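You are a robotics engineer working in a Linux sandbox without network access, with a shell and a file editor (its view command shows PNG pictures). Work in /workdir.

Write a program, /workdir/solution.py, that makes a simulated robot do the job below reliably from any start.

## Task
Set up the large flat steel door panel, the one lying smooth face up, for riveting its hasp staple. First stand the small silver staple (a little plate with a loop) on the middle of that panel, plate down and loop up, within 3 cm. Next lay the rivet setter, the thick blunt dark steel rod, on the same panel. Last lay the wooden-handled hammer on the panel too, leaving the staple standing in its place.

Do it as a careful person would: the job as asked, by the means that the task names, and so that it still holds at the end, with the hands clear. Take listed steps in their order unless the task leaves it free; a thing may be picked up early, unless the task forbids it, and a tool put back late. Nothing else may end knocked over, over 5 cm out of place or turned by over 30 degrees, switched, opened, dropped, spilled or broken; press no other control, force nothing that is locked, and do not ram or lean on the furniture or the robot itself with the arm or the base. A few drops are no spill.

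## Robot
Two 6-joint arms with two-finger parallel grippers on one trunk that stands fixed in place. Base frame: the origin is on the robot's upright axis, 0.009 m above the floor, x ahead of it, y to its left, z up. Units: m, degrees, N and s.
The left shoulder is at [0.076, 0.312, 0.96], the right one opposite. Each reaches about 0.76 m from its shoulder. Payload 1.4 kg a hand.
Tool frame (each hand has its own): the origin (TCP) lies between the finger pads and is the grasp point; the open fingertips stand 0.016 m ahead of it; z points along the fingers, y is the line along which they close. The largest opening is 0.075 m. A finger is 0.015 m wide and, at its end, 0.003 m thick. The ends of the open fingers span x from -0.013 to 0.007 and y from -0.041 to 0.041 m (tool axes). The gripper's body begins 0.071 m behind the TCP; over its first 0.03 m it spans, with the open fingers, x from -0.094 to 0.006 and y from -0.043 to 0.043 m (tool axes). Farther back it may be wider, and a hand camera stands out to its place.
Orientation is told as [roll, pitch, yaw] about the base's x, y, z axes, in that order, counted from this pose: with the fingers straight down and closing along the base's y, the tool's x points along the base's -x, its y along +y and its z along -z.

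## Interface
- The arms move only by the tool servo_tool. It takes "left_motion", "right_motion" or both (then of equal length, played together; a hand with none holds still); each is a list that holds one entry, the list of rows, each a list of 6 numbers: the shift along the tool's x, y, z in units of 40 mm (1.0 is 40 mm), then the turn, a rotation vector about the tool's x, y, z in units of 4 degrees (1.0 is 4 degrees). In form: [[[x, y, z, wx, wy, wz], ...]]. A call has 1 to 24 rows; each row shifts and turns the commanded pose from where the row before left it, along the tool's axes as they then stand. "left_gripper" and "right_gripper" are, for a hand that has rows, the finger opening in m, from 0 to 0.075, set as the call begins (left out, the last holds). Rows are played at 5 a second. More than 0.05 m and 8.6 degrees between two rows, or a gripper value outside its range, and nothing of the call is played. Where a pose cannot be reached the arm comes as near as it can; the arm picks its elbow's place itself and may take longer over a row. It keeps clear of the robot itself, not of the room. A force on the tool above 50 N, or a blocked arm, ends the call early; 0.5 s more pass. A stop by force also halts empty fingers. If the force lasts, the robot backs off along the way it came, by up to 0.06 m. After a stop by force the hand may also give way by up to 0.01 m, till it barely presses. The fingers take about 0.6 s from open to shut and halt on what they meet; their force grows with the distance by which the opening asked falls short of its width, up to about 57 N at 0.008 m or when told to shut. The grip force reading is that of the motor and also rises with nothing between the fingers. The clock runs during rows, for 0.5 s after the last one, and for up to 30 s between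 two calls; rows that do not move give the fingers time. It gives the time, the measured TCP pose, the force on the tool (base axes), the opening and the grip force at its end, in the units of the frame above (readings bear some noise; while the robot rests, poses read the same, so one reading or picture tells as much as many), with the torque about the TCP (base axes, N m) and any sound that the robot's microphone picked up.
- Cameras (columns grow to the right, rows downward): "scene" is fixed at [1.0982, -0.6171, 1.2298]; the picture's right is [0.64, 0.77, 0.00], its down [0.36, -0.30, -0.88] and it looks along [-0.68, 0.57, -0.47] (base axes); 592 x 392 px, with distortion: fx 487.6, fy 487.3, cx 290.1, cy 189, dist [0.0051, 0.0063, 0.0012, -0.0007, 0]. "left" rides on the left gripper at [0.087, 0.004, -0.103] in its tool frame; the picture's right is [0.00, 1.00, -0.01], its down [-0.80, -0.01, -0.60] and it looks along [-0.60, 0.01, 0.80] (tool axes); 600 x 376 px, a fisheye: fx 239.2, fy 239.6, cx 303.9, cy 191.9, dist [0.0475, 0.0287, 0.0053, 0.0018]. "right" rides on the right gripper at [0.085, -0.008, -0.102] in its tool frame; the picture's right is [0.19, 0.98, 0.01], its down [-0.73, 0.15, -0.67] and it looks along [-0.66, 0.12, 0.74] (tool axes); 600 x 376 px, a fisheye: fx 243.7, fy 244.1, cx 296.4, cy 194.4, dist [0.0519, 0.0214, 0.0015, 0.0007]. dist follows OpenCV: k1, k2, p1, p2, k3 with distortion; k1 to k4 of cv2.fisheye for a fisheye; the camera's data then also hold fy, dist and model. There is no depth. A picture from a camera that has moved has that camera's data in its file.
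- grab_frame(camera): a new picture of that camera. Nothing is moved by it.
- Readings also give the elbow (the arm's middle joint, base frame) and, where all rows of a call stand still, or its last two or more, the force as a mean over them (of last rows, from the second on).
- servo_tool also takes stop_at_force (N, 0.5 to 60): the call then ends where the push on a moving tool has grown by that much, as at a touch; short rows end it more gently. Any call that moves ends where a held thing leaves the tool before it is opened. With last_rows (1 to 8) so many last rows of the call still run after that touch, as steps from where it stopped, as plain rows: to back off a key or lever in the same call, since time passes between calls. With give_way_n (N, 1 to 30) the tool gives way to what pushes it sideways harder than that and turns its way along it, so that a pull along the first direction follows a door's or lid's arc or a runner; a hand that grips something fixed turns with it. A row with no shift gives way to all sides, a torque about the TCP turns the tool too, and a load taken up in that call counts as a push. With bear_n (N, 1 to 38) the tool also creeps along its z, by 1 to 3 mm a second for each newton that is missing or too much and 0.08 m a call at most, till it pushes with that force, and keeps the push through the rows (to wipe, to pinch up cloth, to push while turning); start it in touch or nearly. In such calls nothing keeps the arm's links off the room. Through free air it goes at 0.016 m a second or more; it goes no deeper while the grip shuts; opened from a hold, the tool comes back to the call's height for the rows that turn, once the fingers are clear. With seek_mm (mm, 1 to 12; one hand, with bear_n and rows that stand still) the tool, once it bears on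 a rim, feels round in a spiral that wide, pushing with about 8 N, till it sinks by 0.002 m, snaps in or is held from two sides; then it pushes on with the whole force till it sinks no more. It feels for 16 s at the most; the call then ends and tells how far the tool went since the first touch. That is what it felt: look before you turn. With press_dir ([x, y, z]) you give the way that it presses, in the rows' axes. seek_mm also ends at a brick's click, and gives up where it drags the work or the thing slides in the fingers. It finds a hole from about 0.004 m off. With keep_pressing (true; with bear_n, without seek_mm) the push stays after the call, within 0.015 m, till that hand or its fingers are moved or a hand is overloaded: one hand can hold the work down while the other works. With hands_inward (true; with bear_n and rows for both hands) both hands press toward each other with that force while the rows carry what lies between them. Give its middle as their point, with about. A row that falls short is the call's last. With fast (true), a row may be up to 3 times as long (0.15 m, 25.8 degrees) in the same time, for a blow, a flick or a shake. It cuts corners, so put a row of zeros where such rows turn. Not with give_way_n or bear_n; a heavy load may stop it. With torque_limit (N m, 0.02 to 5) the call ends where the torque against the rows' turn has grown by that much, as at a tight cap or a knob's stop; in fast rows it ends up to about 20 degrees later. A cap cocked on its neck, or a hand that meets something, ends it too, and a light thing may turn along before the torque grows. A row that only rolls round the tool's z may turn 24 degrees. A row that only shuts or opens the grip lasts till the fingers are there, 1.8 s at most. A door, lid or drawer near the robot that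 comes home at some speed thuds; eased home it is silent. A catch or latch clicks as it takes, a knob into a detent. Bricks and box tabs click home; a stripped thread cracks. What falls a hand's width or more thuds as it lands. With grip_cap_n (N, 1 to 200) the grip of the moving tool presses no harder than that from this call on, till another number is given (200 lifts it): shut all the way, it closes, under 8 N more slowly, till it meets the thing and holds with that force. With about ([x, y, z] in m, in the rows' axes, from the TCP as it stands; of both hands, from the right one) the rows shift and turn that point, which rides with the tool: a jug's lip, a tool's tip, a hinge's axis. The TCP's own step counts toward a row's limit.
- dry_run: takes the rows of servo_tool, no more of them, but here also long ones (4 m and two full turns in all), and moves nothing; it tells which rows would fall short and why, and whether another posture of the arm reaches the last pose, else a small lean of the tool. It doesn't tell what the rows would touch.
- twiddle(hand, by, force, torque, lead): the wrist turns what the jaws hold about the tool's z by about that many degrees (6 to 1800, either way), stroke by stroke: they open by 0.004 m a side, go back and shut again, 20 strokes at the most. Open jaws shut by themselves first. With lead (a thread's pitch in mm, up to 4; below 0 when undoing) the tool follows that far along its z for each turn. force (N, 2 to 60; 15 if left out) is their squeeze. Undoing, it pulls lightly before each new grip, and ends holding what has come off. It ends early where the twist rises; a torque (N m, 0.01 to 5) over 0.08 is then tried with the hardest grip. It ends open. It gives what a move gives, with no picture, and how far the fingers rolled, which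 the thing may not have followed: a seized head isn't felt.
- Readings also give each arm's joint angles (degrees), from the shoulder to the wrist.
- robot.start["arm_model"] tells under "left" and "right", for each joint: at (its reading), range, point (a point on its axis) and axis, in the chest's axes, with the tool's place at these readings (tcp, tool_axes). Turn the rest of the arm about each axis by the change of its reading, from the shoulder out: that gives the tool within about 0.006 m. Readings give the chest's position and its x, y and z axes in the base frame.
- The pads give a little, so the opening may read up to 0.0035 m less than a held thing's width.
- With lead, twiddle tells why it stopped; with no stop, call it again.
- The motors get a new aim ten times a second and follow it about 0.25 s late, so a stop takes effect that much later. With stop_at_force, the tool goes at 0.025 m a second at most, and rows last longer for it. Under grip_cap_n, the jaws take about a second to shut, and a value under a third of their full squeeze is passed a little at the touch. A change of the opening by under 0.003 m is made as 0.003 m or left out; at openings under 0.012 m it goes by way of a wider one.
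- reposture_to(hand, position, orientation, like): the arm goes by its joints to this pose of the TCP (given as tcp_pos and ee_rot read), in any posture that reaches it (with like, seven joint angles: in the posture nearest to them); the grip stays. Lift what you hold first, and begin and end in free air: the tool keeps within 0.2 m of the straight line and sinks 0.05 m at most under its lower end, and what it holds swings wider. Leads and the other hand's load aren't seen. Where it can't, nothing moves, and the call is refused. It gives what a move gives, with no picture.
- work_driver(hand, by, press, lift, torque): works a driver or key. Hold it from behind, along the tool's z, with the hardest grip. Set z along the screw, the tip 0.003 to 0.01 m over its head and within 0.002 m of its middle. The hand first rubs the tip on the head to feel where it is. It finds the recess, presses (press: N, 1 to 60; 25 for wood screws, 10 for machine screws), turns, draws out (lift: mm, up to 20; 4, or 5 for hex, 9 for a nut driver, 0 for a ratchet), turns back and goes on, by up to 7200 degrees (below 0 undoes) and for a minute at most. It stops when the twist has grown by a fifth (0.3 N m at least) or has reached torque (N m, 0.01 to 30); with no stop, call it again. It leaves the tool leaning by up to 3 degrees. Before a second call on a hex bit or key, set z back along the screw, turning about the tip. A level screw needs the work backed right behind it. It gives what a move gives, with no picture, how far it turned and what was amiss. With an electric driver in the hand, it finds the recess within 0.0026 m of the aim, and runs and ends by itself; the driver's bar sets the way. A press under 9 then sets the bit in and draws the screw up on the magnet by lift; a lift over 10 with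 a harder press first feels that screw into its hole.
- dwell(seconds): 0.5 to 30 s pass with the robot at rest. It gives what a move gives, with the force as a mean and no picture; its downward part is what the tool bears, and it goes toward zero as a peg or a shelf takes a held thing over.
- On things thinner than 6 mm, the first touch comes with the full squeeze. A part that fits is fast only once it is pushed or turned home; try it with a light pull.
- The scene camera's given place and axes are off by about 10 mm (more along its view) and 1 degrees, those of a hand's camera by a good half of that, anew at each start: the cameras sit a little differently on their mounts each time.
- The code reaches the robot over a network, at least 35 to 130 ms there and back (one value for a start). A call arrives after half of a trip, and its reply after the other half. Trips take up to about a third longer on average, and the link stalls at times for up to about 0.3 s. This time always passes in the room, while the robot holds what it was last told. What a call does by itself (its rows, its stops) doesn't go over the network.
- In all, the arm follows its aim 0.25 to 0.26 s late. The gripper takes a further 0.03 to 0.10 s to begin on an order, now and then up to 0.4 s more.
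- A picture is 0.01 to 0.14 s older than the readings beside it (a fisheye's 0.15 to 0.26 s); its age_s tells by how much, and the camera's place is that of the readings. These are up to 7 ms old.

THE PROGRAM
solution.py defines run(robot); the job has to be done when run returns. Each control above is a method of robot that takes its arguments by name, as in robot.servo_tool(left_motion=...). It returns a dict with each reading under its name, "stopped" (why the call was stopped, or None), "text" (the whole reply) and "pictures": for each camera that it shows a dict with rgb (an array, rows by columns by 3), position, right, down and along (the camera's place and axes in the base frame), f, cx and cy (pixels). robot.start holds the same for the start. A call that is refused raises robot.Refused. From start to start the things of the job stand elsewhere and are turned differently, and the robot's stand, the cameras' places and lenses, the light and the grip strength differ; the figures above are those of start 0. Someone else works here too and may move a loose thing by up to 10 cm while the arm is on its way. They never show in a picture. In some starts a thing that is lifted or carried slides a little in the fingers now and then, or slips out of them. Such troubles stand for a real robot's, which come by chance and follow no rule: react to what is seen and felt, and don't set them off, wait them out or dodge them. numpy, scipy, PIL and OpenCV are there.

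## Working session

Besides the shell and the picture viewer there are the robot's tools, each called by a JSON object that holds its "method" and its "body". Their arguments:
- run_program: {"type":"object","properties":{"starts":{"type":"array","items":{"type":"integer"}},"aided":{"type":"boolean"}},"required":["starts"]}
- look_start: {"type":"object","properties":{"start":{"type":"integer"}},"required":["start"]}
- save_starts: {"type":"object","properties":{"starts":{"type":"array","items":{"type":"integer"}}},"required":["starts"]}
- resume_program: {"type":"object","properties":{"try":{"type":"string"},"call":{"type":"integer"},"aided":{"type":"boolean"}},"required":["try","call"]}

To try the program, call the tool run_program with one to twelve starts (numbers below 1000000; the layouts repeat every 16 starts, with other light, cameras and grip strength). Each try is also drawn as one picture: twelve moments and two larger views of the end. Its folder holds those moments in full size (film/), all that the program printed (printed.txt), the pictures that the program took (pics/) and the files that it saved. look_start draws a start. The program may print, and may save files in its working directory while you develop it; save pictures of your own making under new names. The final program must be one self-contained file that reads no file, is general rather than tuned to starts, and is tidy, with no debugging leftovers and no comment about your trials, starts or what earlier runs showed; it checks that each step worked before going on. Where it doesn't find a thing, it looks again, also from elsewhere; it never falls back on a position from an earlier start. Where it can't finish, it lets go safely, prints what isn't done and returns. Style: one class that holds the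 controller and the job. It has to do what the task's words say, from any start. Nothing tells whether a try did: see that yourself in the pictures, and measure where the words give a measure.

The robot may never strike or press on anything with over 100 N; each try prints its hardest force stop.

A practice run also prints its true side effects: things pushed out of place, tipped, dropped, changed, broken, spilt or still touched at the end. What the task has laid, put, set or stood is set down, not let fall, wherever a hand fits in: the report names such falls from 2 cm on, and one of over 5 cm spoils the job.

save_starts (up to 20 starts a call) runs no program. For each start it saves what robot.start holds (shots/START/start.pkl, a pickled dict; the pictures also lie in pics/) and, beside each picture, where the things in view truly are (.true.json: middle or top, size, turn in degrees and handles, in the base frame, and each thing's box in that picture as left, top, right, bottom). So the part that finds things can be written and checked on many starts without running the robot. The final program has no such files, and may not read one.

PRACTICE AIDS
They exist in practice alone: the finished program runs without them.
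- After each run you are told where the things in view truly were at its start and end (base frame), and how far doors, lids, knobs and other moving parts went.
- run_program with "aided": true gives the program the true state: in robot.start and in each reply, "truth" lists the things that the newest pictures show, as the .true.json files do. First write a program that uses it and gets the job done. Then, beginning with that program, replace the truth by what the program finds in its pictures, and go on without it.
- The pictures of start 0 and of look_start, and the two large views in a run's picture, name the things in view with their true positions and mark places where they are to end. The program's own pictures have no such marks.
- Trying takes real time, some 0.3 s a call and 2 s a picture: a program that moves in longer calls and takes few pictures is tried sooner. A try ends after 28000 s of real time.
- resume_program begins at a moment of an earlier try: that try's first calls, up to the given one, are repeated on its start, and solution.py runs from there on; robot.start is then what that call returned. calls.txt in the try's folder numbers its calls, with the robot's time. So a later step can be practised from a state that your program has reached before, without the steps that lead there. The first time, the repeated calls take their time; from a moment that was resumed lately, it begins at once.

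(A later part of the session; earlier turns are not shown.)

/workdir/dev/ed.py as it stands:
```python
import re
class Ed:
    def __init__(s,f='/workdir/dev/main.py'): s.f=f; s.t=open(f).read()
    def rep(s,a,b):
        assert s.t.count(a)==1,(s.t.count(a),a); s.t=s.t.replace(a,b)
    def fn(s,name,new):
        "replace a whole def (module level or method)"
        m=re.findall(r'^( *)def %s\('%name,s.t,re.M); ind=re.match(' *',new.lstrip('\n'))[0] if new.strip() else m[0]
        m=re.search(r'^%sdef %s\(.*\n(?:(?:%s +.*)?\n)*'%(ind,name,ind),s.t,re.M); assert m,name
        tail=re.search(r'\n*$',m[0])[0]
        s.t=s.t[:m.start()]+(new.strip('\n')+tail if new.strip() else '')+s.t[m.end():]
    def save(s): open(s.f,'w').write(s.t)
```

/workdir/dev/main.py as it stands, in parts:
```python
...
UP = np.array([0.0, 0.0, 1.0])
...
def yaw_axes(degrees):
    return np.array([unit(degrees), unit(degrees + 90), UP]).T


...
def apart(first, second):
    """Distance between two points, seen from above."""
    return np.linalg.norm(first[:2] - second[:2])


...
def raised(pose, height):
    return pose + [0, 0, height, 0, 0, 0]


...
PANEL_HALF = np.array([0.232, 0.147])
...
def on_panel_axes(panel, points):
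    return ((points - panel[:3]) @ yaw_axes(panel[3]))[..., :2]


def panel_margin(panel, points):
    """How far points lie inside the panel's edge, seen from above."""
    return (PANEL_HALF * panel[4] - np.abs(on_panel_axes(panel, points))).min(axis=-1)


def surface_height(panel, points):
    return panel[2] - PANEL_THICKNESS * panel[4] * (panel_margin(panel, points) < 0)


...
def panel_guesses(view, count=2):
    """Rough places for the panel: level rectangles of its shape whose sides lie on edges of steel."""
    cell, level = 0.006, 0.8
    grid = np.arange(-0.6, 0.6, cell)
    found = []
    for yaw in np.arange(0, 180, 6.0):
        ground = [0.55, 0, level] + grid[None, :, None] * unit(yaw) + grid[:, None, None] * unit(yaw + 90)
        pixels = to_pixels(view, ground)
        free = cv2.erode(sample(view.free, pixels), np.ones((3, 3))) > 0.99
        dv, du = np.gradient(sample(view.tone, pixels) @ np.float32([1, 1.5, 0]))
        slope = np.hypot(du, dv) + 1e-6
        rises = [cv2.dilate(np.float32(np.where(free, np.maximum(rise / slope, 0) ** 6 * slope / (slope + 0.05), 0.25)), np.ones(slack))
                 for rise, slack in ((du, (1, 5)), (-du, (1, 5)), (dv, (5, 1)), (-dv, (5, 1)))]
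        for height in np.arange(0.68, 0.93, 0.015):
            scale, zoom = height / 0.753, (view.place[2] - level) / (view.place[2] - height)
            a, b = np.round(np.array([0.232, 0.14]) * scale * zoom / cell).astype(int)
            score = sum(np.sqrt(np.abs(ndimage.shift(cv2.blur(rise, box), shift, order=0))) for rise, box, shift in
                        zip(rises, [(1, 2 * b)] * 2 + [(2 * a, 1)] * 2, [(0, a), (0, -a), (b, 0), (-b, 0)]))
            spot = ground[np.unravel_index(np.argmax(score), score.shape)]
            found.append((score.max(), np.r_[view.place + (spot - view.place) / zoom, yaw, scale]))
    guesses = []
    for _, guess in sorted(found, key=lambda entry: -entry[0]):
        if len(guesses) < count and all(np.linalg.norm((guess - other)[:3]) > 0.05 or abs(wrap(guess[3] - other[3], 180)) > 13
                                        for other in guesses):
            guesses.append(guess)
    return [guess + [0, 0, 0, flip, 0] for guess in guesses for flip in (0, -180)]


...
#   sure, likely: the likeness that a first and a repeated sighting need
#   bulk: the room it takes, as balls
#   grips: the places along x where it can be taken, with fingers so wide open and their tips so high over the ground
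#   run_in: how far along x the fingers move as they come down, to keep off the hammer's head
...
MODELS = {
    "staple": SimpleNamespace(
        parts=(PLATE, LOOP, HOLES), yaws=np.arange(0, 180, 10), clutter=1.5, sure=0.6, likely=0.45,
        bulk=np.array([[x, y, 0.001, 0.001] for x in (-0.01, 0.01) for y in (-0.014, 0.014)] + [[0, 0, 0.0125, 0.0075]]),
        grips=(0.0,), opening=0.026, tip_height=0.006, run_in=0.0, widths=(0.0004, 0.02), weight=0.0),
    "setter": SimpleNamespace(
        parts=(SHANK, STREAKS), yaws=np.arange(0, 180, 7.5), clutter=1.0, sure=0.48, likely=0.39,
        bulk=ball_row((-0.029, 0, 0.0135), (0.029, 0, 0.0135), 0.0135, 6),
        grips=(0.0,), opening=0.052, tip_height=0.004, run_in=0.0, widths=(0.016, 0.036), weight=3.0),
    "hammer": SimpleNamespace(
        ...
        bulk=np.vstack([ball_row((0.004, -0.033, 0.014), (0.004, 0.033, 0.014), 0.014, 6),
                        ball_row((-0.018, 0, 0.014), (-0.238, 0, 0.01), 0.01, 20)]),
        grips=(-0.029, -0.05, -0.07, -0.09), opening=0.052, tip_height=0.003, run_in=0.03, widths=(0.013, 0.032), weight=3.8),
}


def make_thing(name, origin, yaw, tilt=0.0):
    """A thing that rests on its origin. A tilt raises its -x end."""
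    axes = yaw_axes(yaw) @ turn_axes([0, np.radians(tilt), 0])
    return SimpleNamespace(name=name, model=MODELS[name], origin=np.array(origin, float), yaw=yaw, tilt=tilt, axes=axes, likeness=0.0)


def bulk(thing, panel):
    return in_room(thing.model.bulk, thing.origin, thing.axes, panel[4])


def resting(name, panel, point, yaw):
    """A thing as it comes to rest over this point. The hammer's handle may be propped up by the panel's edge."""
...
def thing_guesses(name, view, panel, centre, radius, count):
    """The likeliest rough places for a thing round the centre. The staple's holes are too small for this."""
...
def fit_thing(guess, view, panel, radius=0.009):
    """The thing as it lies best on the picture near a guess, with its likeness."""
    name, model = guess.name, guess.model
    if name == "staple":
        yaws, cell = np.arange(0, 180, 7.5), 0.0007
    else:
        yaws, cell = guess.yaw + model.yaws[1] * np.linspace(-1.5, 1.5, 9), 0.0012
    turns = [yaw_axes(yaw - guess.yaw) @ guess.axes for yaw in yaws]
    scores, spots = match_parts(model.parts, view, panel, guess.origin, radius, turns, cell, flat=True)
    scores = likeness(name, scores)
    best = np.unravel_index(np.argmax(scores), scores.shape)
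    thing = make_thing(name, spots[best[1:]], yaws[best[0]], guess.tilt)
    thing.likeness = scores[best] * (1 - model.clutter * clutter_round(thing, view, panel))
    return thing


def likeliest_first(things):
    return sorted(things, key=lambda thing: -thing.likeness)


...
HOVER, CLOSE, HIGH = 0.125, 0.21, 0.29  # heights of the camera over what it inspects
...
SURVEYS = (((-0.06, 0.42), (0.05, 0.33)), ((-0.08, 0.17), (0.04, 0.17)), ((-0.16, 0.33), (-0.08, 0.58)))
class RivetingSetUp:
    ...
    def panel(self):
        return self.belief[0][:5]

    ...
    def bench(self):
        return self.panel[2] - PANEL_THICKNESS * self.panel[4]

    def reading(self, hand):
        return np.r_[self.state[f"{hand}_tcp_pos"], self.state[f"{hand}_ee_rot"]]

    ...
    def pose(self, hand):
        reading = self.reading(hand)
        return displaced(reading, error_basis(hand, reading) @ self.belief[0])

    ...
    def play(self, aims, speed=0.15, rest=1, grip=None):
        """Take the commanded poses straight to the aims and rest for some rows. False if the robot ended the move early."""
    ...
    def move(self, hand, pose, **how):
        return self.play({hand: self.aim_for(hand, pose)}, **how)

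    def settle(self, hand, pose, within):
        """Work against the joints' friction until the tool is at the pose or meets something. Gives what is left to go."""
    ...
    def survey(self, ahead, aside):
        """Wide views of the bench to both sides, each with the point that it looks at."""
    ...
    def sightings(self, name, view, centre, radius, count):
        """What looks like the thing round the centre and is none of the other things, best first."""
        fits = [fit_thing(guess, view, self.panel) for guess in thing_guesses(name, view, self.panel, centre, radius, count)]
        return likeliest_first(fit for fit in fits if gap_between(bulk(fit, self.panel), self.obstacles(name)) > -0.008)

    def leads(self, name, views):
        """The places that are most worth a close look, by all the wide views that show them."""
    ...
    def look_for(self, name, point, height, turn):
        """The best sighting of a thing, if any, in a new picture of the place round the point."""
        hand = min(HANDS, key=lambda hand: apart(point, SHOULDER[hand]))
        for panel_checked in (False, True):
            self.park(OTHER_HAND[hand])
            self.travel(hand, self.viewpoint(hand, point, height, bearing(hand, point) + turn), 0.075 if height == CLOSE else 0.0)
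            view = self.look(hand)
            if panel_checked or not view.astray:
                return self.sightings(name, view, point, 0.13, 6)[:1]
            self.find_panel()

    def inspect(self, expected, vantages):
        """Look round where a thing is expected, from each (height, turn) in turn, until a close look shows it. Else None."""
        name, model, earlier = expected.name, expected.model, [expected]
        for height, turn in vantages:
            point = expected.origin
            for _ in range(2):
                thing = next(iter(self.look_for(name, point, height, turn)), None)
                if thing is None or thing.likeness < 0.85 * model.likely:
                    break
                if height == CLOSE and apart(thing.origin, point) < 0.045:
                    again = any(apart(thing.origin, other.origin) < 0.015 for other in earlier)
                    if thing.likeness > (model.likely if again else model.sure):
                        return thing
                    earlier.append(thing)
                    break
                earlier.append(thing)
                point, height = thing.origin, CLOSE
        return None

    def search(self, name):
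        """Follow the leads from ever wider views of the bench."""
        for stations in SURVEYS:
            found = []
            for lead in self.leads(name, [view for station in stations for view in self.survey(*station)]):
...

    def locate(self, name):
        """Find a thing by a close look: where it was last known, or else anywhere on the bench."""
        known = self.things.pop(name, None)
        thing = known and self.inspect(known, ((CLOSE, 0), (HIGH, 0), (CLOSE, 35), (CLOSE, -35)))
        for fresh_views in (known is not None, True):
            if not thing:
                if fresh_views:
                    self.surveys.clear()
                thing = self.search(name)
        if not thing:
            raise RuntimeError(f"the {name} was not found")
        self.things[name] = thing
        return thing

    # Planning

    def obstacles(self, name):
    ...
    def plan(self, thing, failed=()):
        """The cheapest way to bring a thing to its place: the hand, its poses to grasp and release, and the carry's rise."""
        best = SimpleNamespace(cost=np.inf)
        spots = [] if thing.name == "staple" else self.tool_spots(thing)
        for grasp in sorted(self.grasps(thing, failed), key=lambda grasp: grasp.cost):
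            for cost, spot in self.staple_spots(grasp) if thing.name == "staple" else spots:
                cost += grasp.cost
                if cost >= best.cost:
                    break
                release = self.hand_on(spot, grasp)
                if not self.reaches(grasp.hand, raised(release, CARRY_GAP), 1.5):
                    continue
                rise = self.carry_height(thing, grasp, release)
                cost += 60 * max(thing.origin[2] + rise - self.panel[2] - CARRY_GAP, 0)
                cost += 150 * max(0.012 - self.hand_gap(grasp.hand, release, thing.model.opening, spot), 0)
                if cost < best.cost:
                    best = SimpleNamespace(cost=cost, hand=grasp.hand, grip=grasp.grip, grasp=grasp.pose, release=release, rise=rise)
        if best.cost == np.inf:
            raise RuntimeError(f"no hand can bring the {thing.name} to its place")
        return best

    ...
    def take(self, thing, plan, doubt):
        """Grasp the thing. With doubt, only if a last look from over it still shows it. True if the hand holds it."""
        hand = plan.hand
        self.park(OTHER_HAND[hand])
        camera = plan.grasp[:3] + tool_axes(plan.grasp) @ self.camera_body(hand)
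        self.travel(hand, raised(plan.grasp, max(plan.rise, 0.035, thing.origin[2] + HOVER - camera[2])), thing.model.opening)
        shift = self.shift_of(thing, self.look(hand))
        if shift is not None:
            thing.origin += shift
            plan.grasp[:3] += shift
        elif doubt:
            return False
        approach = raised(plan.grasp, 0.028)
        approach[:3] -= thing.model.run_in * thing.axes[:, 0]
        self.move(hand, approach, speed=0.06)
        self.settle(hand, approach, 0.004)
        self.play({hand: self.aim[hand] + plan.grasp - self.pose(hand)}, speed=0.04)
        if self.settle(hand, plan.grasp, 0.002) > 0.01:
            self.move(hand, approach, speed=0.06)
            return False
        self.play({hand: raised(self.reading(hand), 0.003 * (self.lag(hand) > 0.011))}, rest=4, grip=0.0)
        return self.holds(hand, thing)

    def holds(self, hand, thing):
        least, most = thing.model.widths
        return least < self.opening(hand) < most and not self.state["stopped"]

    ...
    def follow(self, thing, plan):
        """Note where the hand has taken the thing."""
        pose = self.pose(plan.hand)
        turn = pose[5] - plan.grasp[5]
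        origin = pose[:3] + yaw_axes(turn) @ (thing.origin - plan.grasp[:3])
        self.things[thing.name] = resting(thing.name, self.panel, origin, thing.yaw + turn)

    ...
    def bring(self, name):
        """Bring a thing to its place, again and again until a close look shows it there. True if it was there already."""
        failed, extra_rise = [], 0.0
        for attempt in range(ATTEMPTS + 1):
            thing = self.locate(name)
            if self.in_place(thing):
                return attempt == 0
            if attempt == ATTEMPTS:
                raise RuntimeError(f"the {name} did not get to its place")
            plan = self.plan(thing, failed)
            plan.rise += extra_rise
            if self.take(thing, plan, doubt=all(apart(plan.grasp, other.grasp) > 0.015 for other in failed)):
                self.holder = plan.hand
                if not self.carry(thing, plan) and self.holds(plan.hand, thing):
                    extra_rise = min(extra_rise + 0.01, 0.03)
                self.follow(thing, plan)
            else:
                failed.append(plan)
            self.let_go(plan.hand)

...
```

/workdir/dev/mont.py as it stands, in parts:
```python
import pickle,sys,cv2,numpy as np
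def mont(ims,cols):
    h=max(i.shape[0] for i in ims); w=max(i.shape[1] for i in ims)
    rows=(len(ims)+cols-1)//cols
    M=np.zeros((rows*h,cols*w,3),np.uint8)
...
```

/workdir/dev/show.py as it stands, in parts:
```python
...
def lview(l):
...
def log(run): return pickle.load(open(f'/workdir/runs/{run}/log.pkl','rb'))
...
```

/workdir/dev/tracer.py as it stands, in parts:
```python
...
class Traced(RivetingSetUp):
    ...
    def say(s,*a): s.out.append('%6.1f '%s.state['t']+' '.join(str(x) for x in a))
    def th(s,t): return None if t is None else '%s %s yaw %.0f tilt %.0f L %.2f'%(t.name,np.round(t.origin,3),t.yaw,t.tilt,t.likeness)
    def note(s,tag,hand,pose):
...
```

View /workdir/dev/a.png

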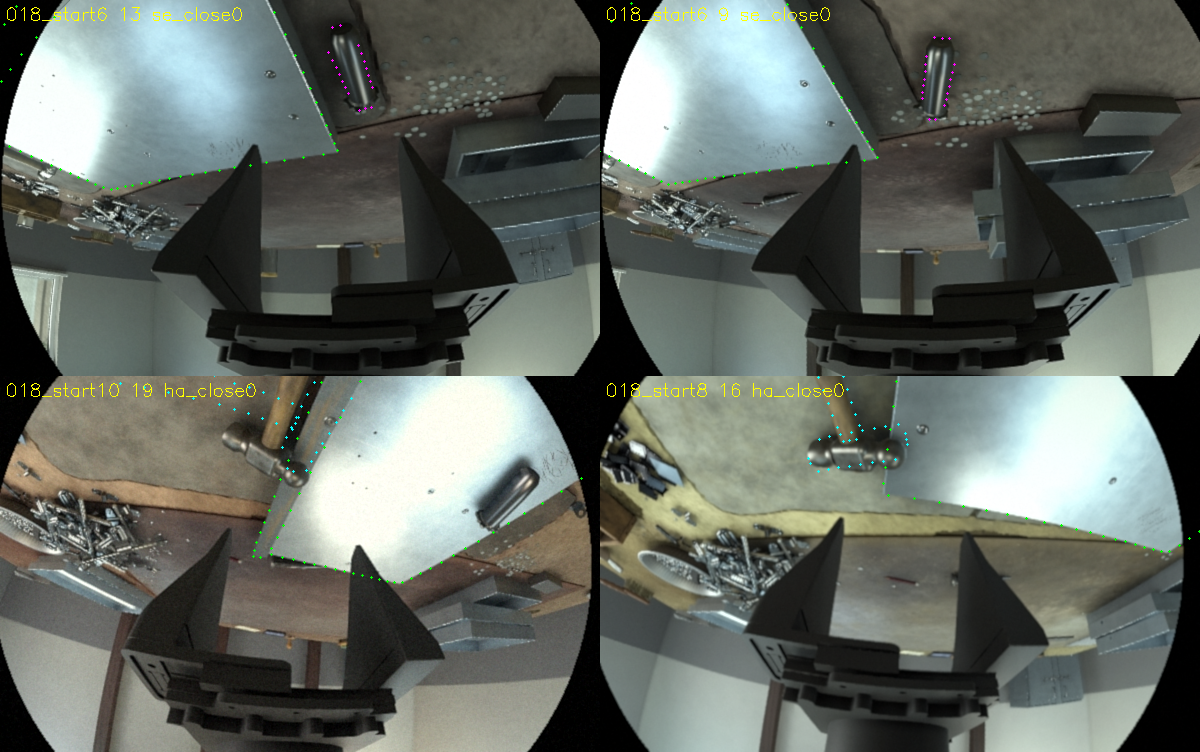

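```bash
cd /workdir/dev && cp main.py old/main_v2.py && cat > e5.py <<'EOF'
from ed import Ed
e=Ed()
e.fn('make_thing','''
def make_thing(name, origin, yaw, tilt=0.0, roll=0.0):
    """A thing that rests on its origin. A tilt raises its -x end, a roll its +y side."""
    axes = Rotation.from_euler("xyz", (roll, tilt, yaw), degrees=True).as_matrix()
    return SimpleNamespace(name=name, model=MODELS[name], origin=np.array(origin, float), axes=axes,
                           yaw=yaw, tilt=tilt, roll=roll, likeness=0.0)
''')
e.fn('resting','''
def restings(name, panel, point, yaw):
    """The ways in which a thing may lie over this point: flat, or propped up by the panel's edge."""
    flat = make_thing(name, np.r_[point[:2], surface_height(panel, point)], yaw)
    balls = bulk(flat, panel)
    props = (panel[2] - flat.origin[2]) * (panel_margin(panel, balls[:, :3]) > -balls[:, 3])
    if name == "staple" or not props.any():
        return [flat]
    slopes = np.array(list(product(np.linspace(-0.6, 0.6, 41), repeat=2)))
    lifts = (props - panel[4] * slopes @ flat.model.bulk[:, :2].T).max(axis=1)
    lowest = np.argmin(lifts + flat.model.balance * slopes[:, 0] + 1e-4 * np.abs(slopes).sum(axis=1))
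    tilt, roll = np.degrees(np.arctan(slopes[lowest] * [-1, 1]))
    return [flat, make_thing(name, flat.origin + lifts[lowest] * UP, yaw, tilt, roll)]
''')
e.rep('''    guesses = []
    while len(guesses) < count and best.max() > 0:
        row, column = np.unravel_index(np.argmax(best), best.shape)
        guesses.append(resting(name, panel, spots[row, column], model.yaws[np.argmax(scores[:, row, column])]))
''','''    guesses = []
    for _ in range(count):
        row, column = np.unravel_index(np.argmax(best), best.shape)
        if best[row, column] > 0:
            guesses += restings(name, panel, spots[row, column], model.yaws[np.argmax(scores[:, row, column])])
''')
e.rep("yaws[best[0]], guess.tilt)","yaws[best[0]], guess.tilt, guess.roll)")
e.rep("#   bulk: the room it takes, as balls\n","#   bulk, balance: the room it takes, as balls, and the place along x of its centre of mass\n")
e.rep("[[0, 0, 0.0125, 0.0075]]),\n        grips","[[0, 0, 0.0125, 0.0075]]),\n        balance=0.0, grips")
e.rep("0.0135, 6),\n        grips","0.0135, 6),\n        balance=0.0, grips")
e.rep('''0.01, 20)]),
        grips=(-0.029, -0.05, -0.07, -0.09), opening=0.052, tip_height=0.003, run_in=0.03, widths=(0.013, 0.032), weight=3.8),''','''0.01, 20)]),
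        balance=-0.018, grips=(-0.029, -0.05, -0.07, -0.09), opening=0.052, tip_height=0.003, run_in=0.03,
        widths=(0.013, 0.032), weight=3.8),''')
e.rep("self.things[thing.name] = resting(thing.name, self.panel, origin, thing.yaw + turn)","self.things[thing.name] = restings(thing.name, self.panel, origin, thing.yaw + turn)[0]")
e.rep('''        fits = [fit_thing(guess, view, self.panel) for guess in thing_guesses(name, view, self.panel, centre, radius, count)]
''','''        fits = [fit_thing(guess, view, self.panel, 0.02 if guess.tilt or guess.roll else 0.009)
                for guess in thing_guesses(name, view, self.panel, centre, radius, count)]
''')
e.fn('inspect','''
    def inspect(self, expected, vantages):
        """Look round where a thing is expected, from each (height, turn) in turn, until a close look shows it clearly.

        Gives a list of that sighting, or else of the faint ones that bear each other out.
        """
        model, earlier, faint = expected.model, [expected], []
        for height, turn in vantages:
            point = expected.origin
            for _ in range(2):
                thing = self.look_for(expected.name, point, height, turn)
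                if thing is None or thing.likeness < 0.8 * model.likely:
                    break
                again = any(apart(thing.origin, other.origin) < 0.015 for other in earlier)
                earlier.append(thing)
                if height == CLOSE and apart(thing.origin, point) < 0.045:
                    if thing.likeness > (model.likely if again else model.sure):
                        return [thing]
                    faint += [thing] * again
                    break
                point, height = thing.origin, CLOSE
        return faint
''')
e.rep("return self.sightings(name, view, point, 0.13, 6)[:1]","return next(iter(self.sightings(name, view, point, 0.13, 6)), None)")
e.fn('search','''
    def search(self, name, found):
        """Add to the sightings found by following the leads from ever wider views of the bench, twice over if need be."""
        model = MODELS[name]
        for stations in SURVEYS * 2:
            for lead in self.leads(name, [view for station in stations for view in self.survey(*station)]):
                found += self.inspect(lead, ((CLOSE, 0), (HIGH, 0)) if lead.likeness > model.likely else ((HIGH, 0),))
                if any(thing.likeness > model.sure for thing in found):
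                    break
            if any(thing.likeness > model.likely for thing in found):
                break
            if stations is SURVEYS[-1]:
                self.surveys.clear()
''')
e.fn('locate','''
    def locate(self, name):
        """Find a thing by a close look: where it was last known, or else anywhere on the bench."""
        known = self.things.pop(name, None)
        found = self.inspect(known, ((CLOSE, 0), (HIGH, 0), (CLOSE, 35), (CLOSE, -35))) if known else []
        if not any(thing.likeness > thing.model.likely for thing in found):
            for thing in found:
                thing.likeness *= 1.25  # it is where it was expected
            if known:
                self.surveys.clear()
            self.search(name, found)
        if not found:
            raise RuntimeError(f"the {name} was not found")
        self.things[name] = likeliest_first(found)[0]
        return self.things[name]
''')
e.rep('''def surface_height(''','''def off_panel(panel, point):
    """The direction that leads away from the panel across its nearest edge."""
    place = on_panel_axes(panel, point)
    nearest = np.argmin(PANEL_HALF * panel[4] - np.abs(place))
    return np.sign(place[nearest]) * yaw_axes(panel[3])[:, nearest]


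def surface_height(''')
e.rep('''        if self.settle(hand, plan.grasp, 0.002) > 0.01:
            self.move(hand, approach, speed=0.06)
            return False
''','''        if self.settle(hand, plan.grasp, 0.002) > 0.01:
            self.play({hand: self.reading(hand)}, speed=0.06)
            if -0.045 < panel_margin(self.panel, plan.grasp[:3]) < 0:
                self.rake(hand)
            return False
''')
e.rep('''    def holds(self, hand, thing):''','''    def rake(self, hand):
        """Draw the open fingers, one of which has come down on the panel, away from it, and the thing between them too."""
        away = np.r_[off_panel(self.panel, self.pose(hand)[:3]), 0, 0, 0]
        self.play({hand: raised(self.aim[hand] + 0.05 * away, -0.018)}, speed=0.03)
''')
e.rep("grip=grasp.grip, grasp=grasp.pose, release=release, rise=rise)","grip=grasp.grip, origin=thing.origin,\n                                           grasp=grasp.pose, release=release, rise=rise)")
e.rep("doubt=all(apart(plan.grasp, other.grasp) > 0.015 for other in failed)","doubt=all(apart(thing.origin, other.origin) > 0.015 for other in failed)")
e.save()
EOF
python e5.py && sed -i "s/yaw %.0f tilt %.0f L %.2f'%(t.name,np.round(t.origin,3),t.yaw,t.tilt,t.likeness)/yaw %.0f%s L %.2f'%(t.name,np.round(t.origin,3),t.yaw,' tilt %.0f roll %.0f'%(t.tilt,t.roll) if t.tilt or t.roll else '',t.likeness)/" tracer.py && cat > t22.py <<'EOF'
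from show import *
for run,idx in (('018_start10',(19,20,21,23,25)),('018_start8',(16,17,18)),('009_start201',(42,46,50,54))):
    L=log(run)
    for i in idx:
        v=lview(L[i]); c=L[i]['things'][0][1].copy(); 
        if run=='018_start10': c=np.array([.61,-.17,.835])
        f=likeliest_first([fit_thing(g,v,v.panel,.02 if g.tilt or g.roll else .009) for g in thing_guesses('hammer',v,v.panel,c,.13,6)])
        print(run,i,' | '.join('%s %.0f t%.0f r%.0f L%.2f'%(t.origin.round(3),t.yaw,t.tilt,t.roll,t.likeness) for t in f[:2]))
EOF
OMP_NUM_THREADS=1 python t22.py
```

```text
018_start10 19 [ 0.588 -0.178  0.863] 354 t10 r31 L0.37 | [ 0.617 -0.184  0.835] 336 t0 r0 L0.36
018_start10 20 [ 0.596 -0.176  0.862] 2 t-5 r31 L0.45 | [ 0.595 -0.178  0.862] 1 t-5 r31 L0.45
018_start10 21 [ 0.598 -0.179  0.856] -3 t3 r28 L0.46 | [ 0.597 -0.178  0.856] 358 t5 r28 L0.46
018_start10 23 [ 0.598 -0.178  0.856] 2 t3 r28 L0.44 | [ 0.598 -0.18   0.856] 354 t9 r28 L0.38
018_start10 25 [ 0.6   -0.178  0.856] 3 t3 r28 L0.46 | [ 0.598 -0.18   0.856] 0 t3 r28 L0.43
018_start8 16 [ 0.559 -0.386  0.874] 14 t-3 r28 L0.41 | [ 0.57  -0.398  0.853] 9 t0 r0 L0.34
018_start8 17 [ 0.552 -0.387  0.874] 12 t-3 r28 L0.40 | [ 0.558 -0.389  0.87 ] 12 t-3 r23 L0.34
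018_start8 18 [ 0.555 -0.391  0.874] 12 t-3 r28 L0.42 | [ 0.571 -0.401  0.853] 8 t0 r0 L0.31
009_start201 42 [ 0.538 -0.316  0.821] 318 t31 r0 L0.51 | [ 0.522 -0.335  0.819] 300 t27 r0 L0.36
009_start201 46 [ 0.537 -0.319  0.822] 318 t31 r0 L0.40 | [ 0.522 -0.34   0.82 ] 306 t23 r0 L0.36
009_start201 50 [ 0.539 -0.32   0.82 ] 319 t27 r0 L0.45 | [ 0.521 -0.337  0.82 ] 304 t23 r0 L0.40
009_start201 54 [ 0.541 -0.32   0.82 ] 319 t27 r0 L0.44 | [ 0.524 -0.34   0.819] 306 t23 r0 L0.38
```

```bash
cd /workdir/dev; grep -n "def " main.py; wc -l main.py; cat build.sh
```

```text
25:def wrap(angle, period=360.0):
29:def unit(degrees):
33:def yaw_axes(degrees):
37:def turn_axes(vector):
41:def apart(first, second):
46:def make_pose(position, lean=0.0, heading=0.0):
51:def tool_axes(pose):
55:def raised(pose, height):
59:def displaced(pose, twist):
65:def motion_row(start, end):
71:def ball_row(start, end, radius, count):
75:def in_room(balls, origin, axes, scale=1.0):
79:def gap_between(first, second):
95:def bearing(hand, point):
100:def posture(hand, pose):
119:def sag(hand, pose):
126:def within_reach(hand, pose):
138:def tip_drop(lean):
143:def hand_bulk(pose, opening, camera):
156:def to_pixels(view, points):
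165:def project_edges(view, points, tangents):
172:def sample(image, pixels):
177:def make_view(hand, picture, pose, opening, mount):
200:def shifted(view, error):
206:def ridges(strength, scale):
216:def best_step(response, slopes, mean, cov, tries):
224:    def lookup(table):
244:def fit_outline(outline, edges, view, mean, cov, tries):
260:def finger_outline(view, mount):
273:def find_mount(shot):
305:def panel_middle(panel):
309:def on_panel_axes(panel, points):
313:def panel_margin(panel, points):
318:def off_panel(panel, point):
325:def surface_height(panel, points):
329:def gap_to_panel(panel, balls):
334:def panel_outline(view, panel):
339:def panel_edges(step):
346:def panel_guesses(view, count=2):
374:def new_belief(panel):
382:def error_basis(hand, pose):
392:def register(belief, view):
408:def register_all(panel, views):
419:def line(start, end, count, rounding=0.0, flat=0.0):
424:def arc(centre, first, second, degrees, rounding=0.0):
429:def both_sides(*curves):
433:def both_ends(*curves):
480:def make_thing(name, origin, yaw, tilt=0.0, roll=0.0):
487:def bulk(thing, panel):
491:def restings(name, panel, point, yaw):
505:def in_sight(view, panel, points):
513:def steepness(view, points):
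519:def silhouette(curve, axes, eye):
527:def edge_probes(curve, axes, eye, cell):
536:def match_parts(parts, view, panel, origin, radius, turns, cell, slack=1, stride=1, flat=False):
548:    def window(image, i, j):
552:    def layer(level):
559:    def slopes(level, look):
565:    def edges(level, look, facing):
571:    def support(curves, look):
580:def likeness(name, scores):
589:def thing_guesses(name, view, panel, centre, radius, count):
605:def clutter_round(thing, view, panel):
615:def fit_thing(guess, view, panel, radius=0.009):
631:def likeliest_first(things):
649:    def __init__(self, robot):
661:    def panel(self):
665:    def bench(self):
668:    def reading(self, hand):
671:    def opening(self, hand):
674:    def lag(self, hand):
677:    def pose(self, hand):
681:    def as_read(self, hand, pose):
684:    def reaches(self, hand, pose, spare=2.0):
687:    def camera_body(self, hand):
694:    def play(self, aims, speed=0.15, rest=1, grip=None):
722:    def command(self, hand, aim):
732:    def aim_for(self, hand, pose):
736:    def move(self, hand, pose, **how):
739:    def settle(self, hand, pose, within):
749:    def travel(self, hand, pose, grip=None):
758:    def park(self, hand):
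765:    def shot(self, hand):
768:    def look(self, hand):
776:    def viewpoint(self, hand, target, height, heading):
787:    def find_panel(self):
812:    def survey(self, ahead, aside):
823:    def sightings(self, name, view, centre, radius, count):
829:    def leads(self, name, views):
839:    def shows(self, view, thing):
842:    def look_for(self, name, point, height, turn):
853:    def inspect(self, expected, vantages):
875:    def search(self, name, found):
888:    def locate(self, name):
905:    def obstacles(self, name):
908:    def in_place(self, thing):
913:    def hand_gap(self, hand, pose, opening, thing):
921:    def hand_on(self, thing, grasp):
929:    def droop(self, grasp):
934:    def grasps(self, thing, failed):
946:    def staple_spots(self, grasp):
958:    def tool_spots(self, thing):
975:    def carry_height(self, thing, grasp, release):
988:    def plan(self, thing, failed=()):
1012:    def shift_of(self, thing, view):
1023:    def take(self, thing, plan, doubt):
1048:    def rake(self, hand):
1056:    def bear(self, hand, thing, pose, speed):
1066:    def carry(self, thing, plan):
1088:    def touch_down(self, hand, pose):
1104:    def let_go(self, hand):
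1110:    def follow(self, thing, plan):
1117:    def rehearse(self, plan):
1123:    def bring(self, name):
1143:    def clear_away(self):
1151:    def run(self):
1173:def run(robot):
1174 main.py
#!/bin/bash
cd /workdir/dev; cat main.py "$@" > ../solution.py
```

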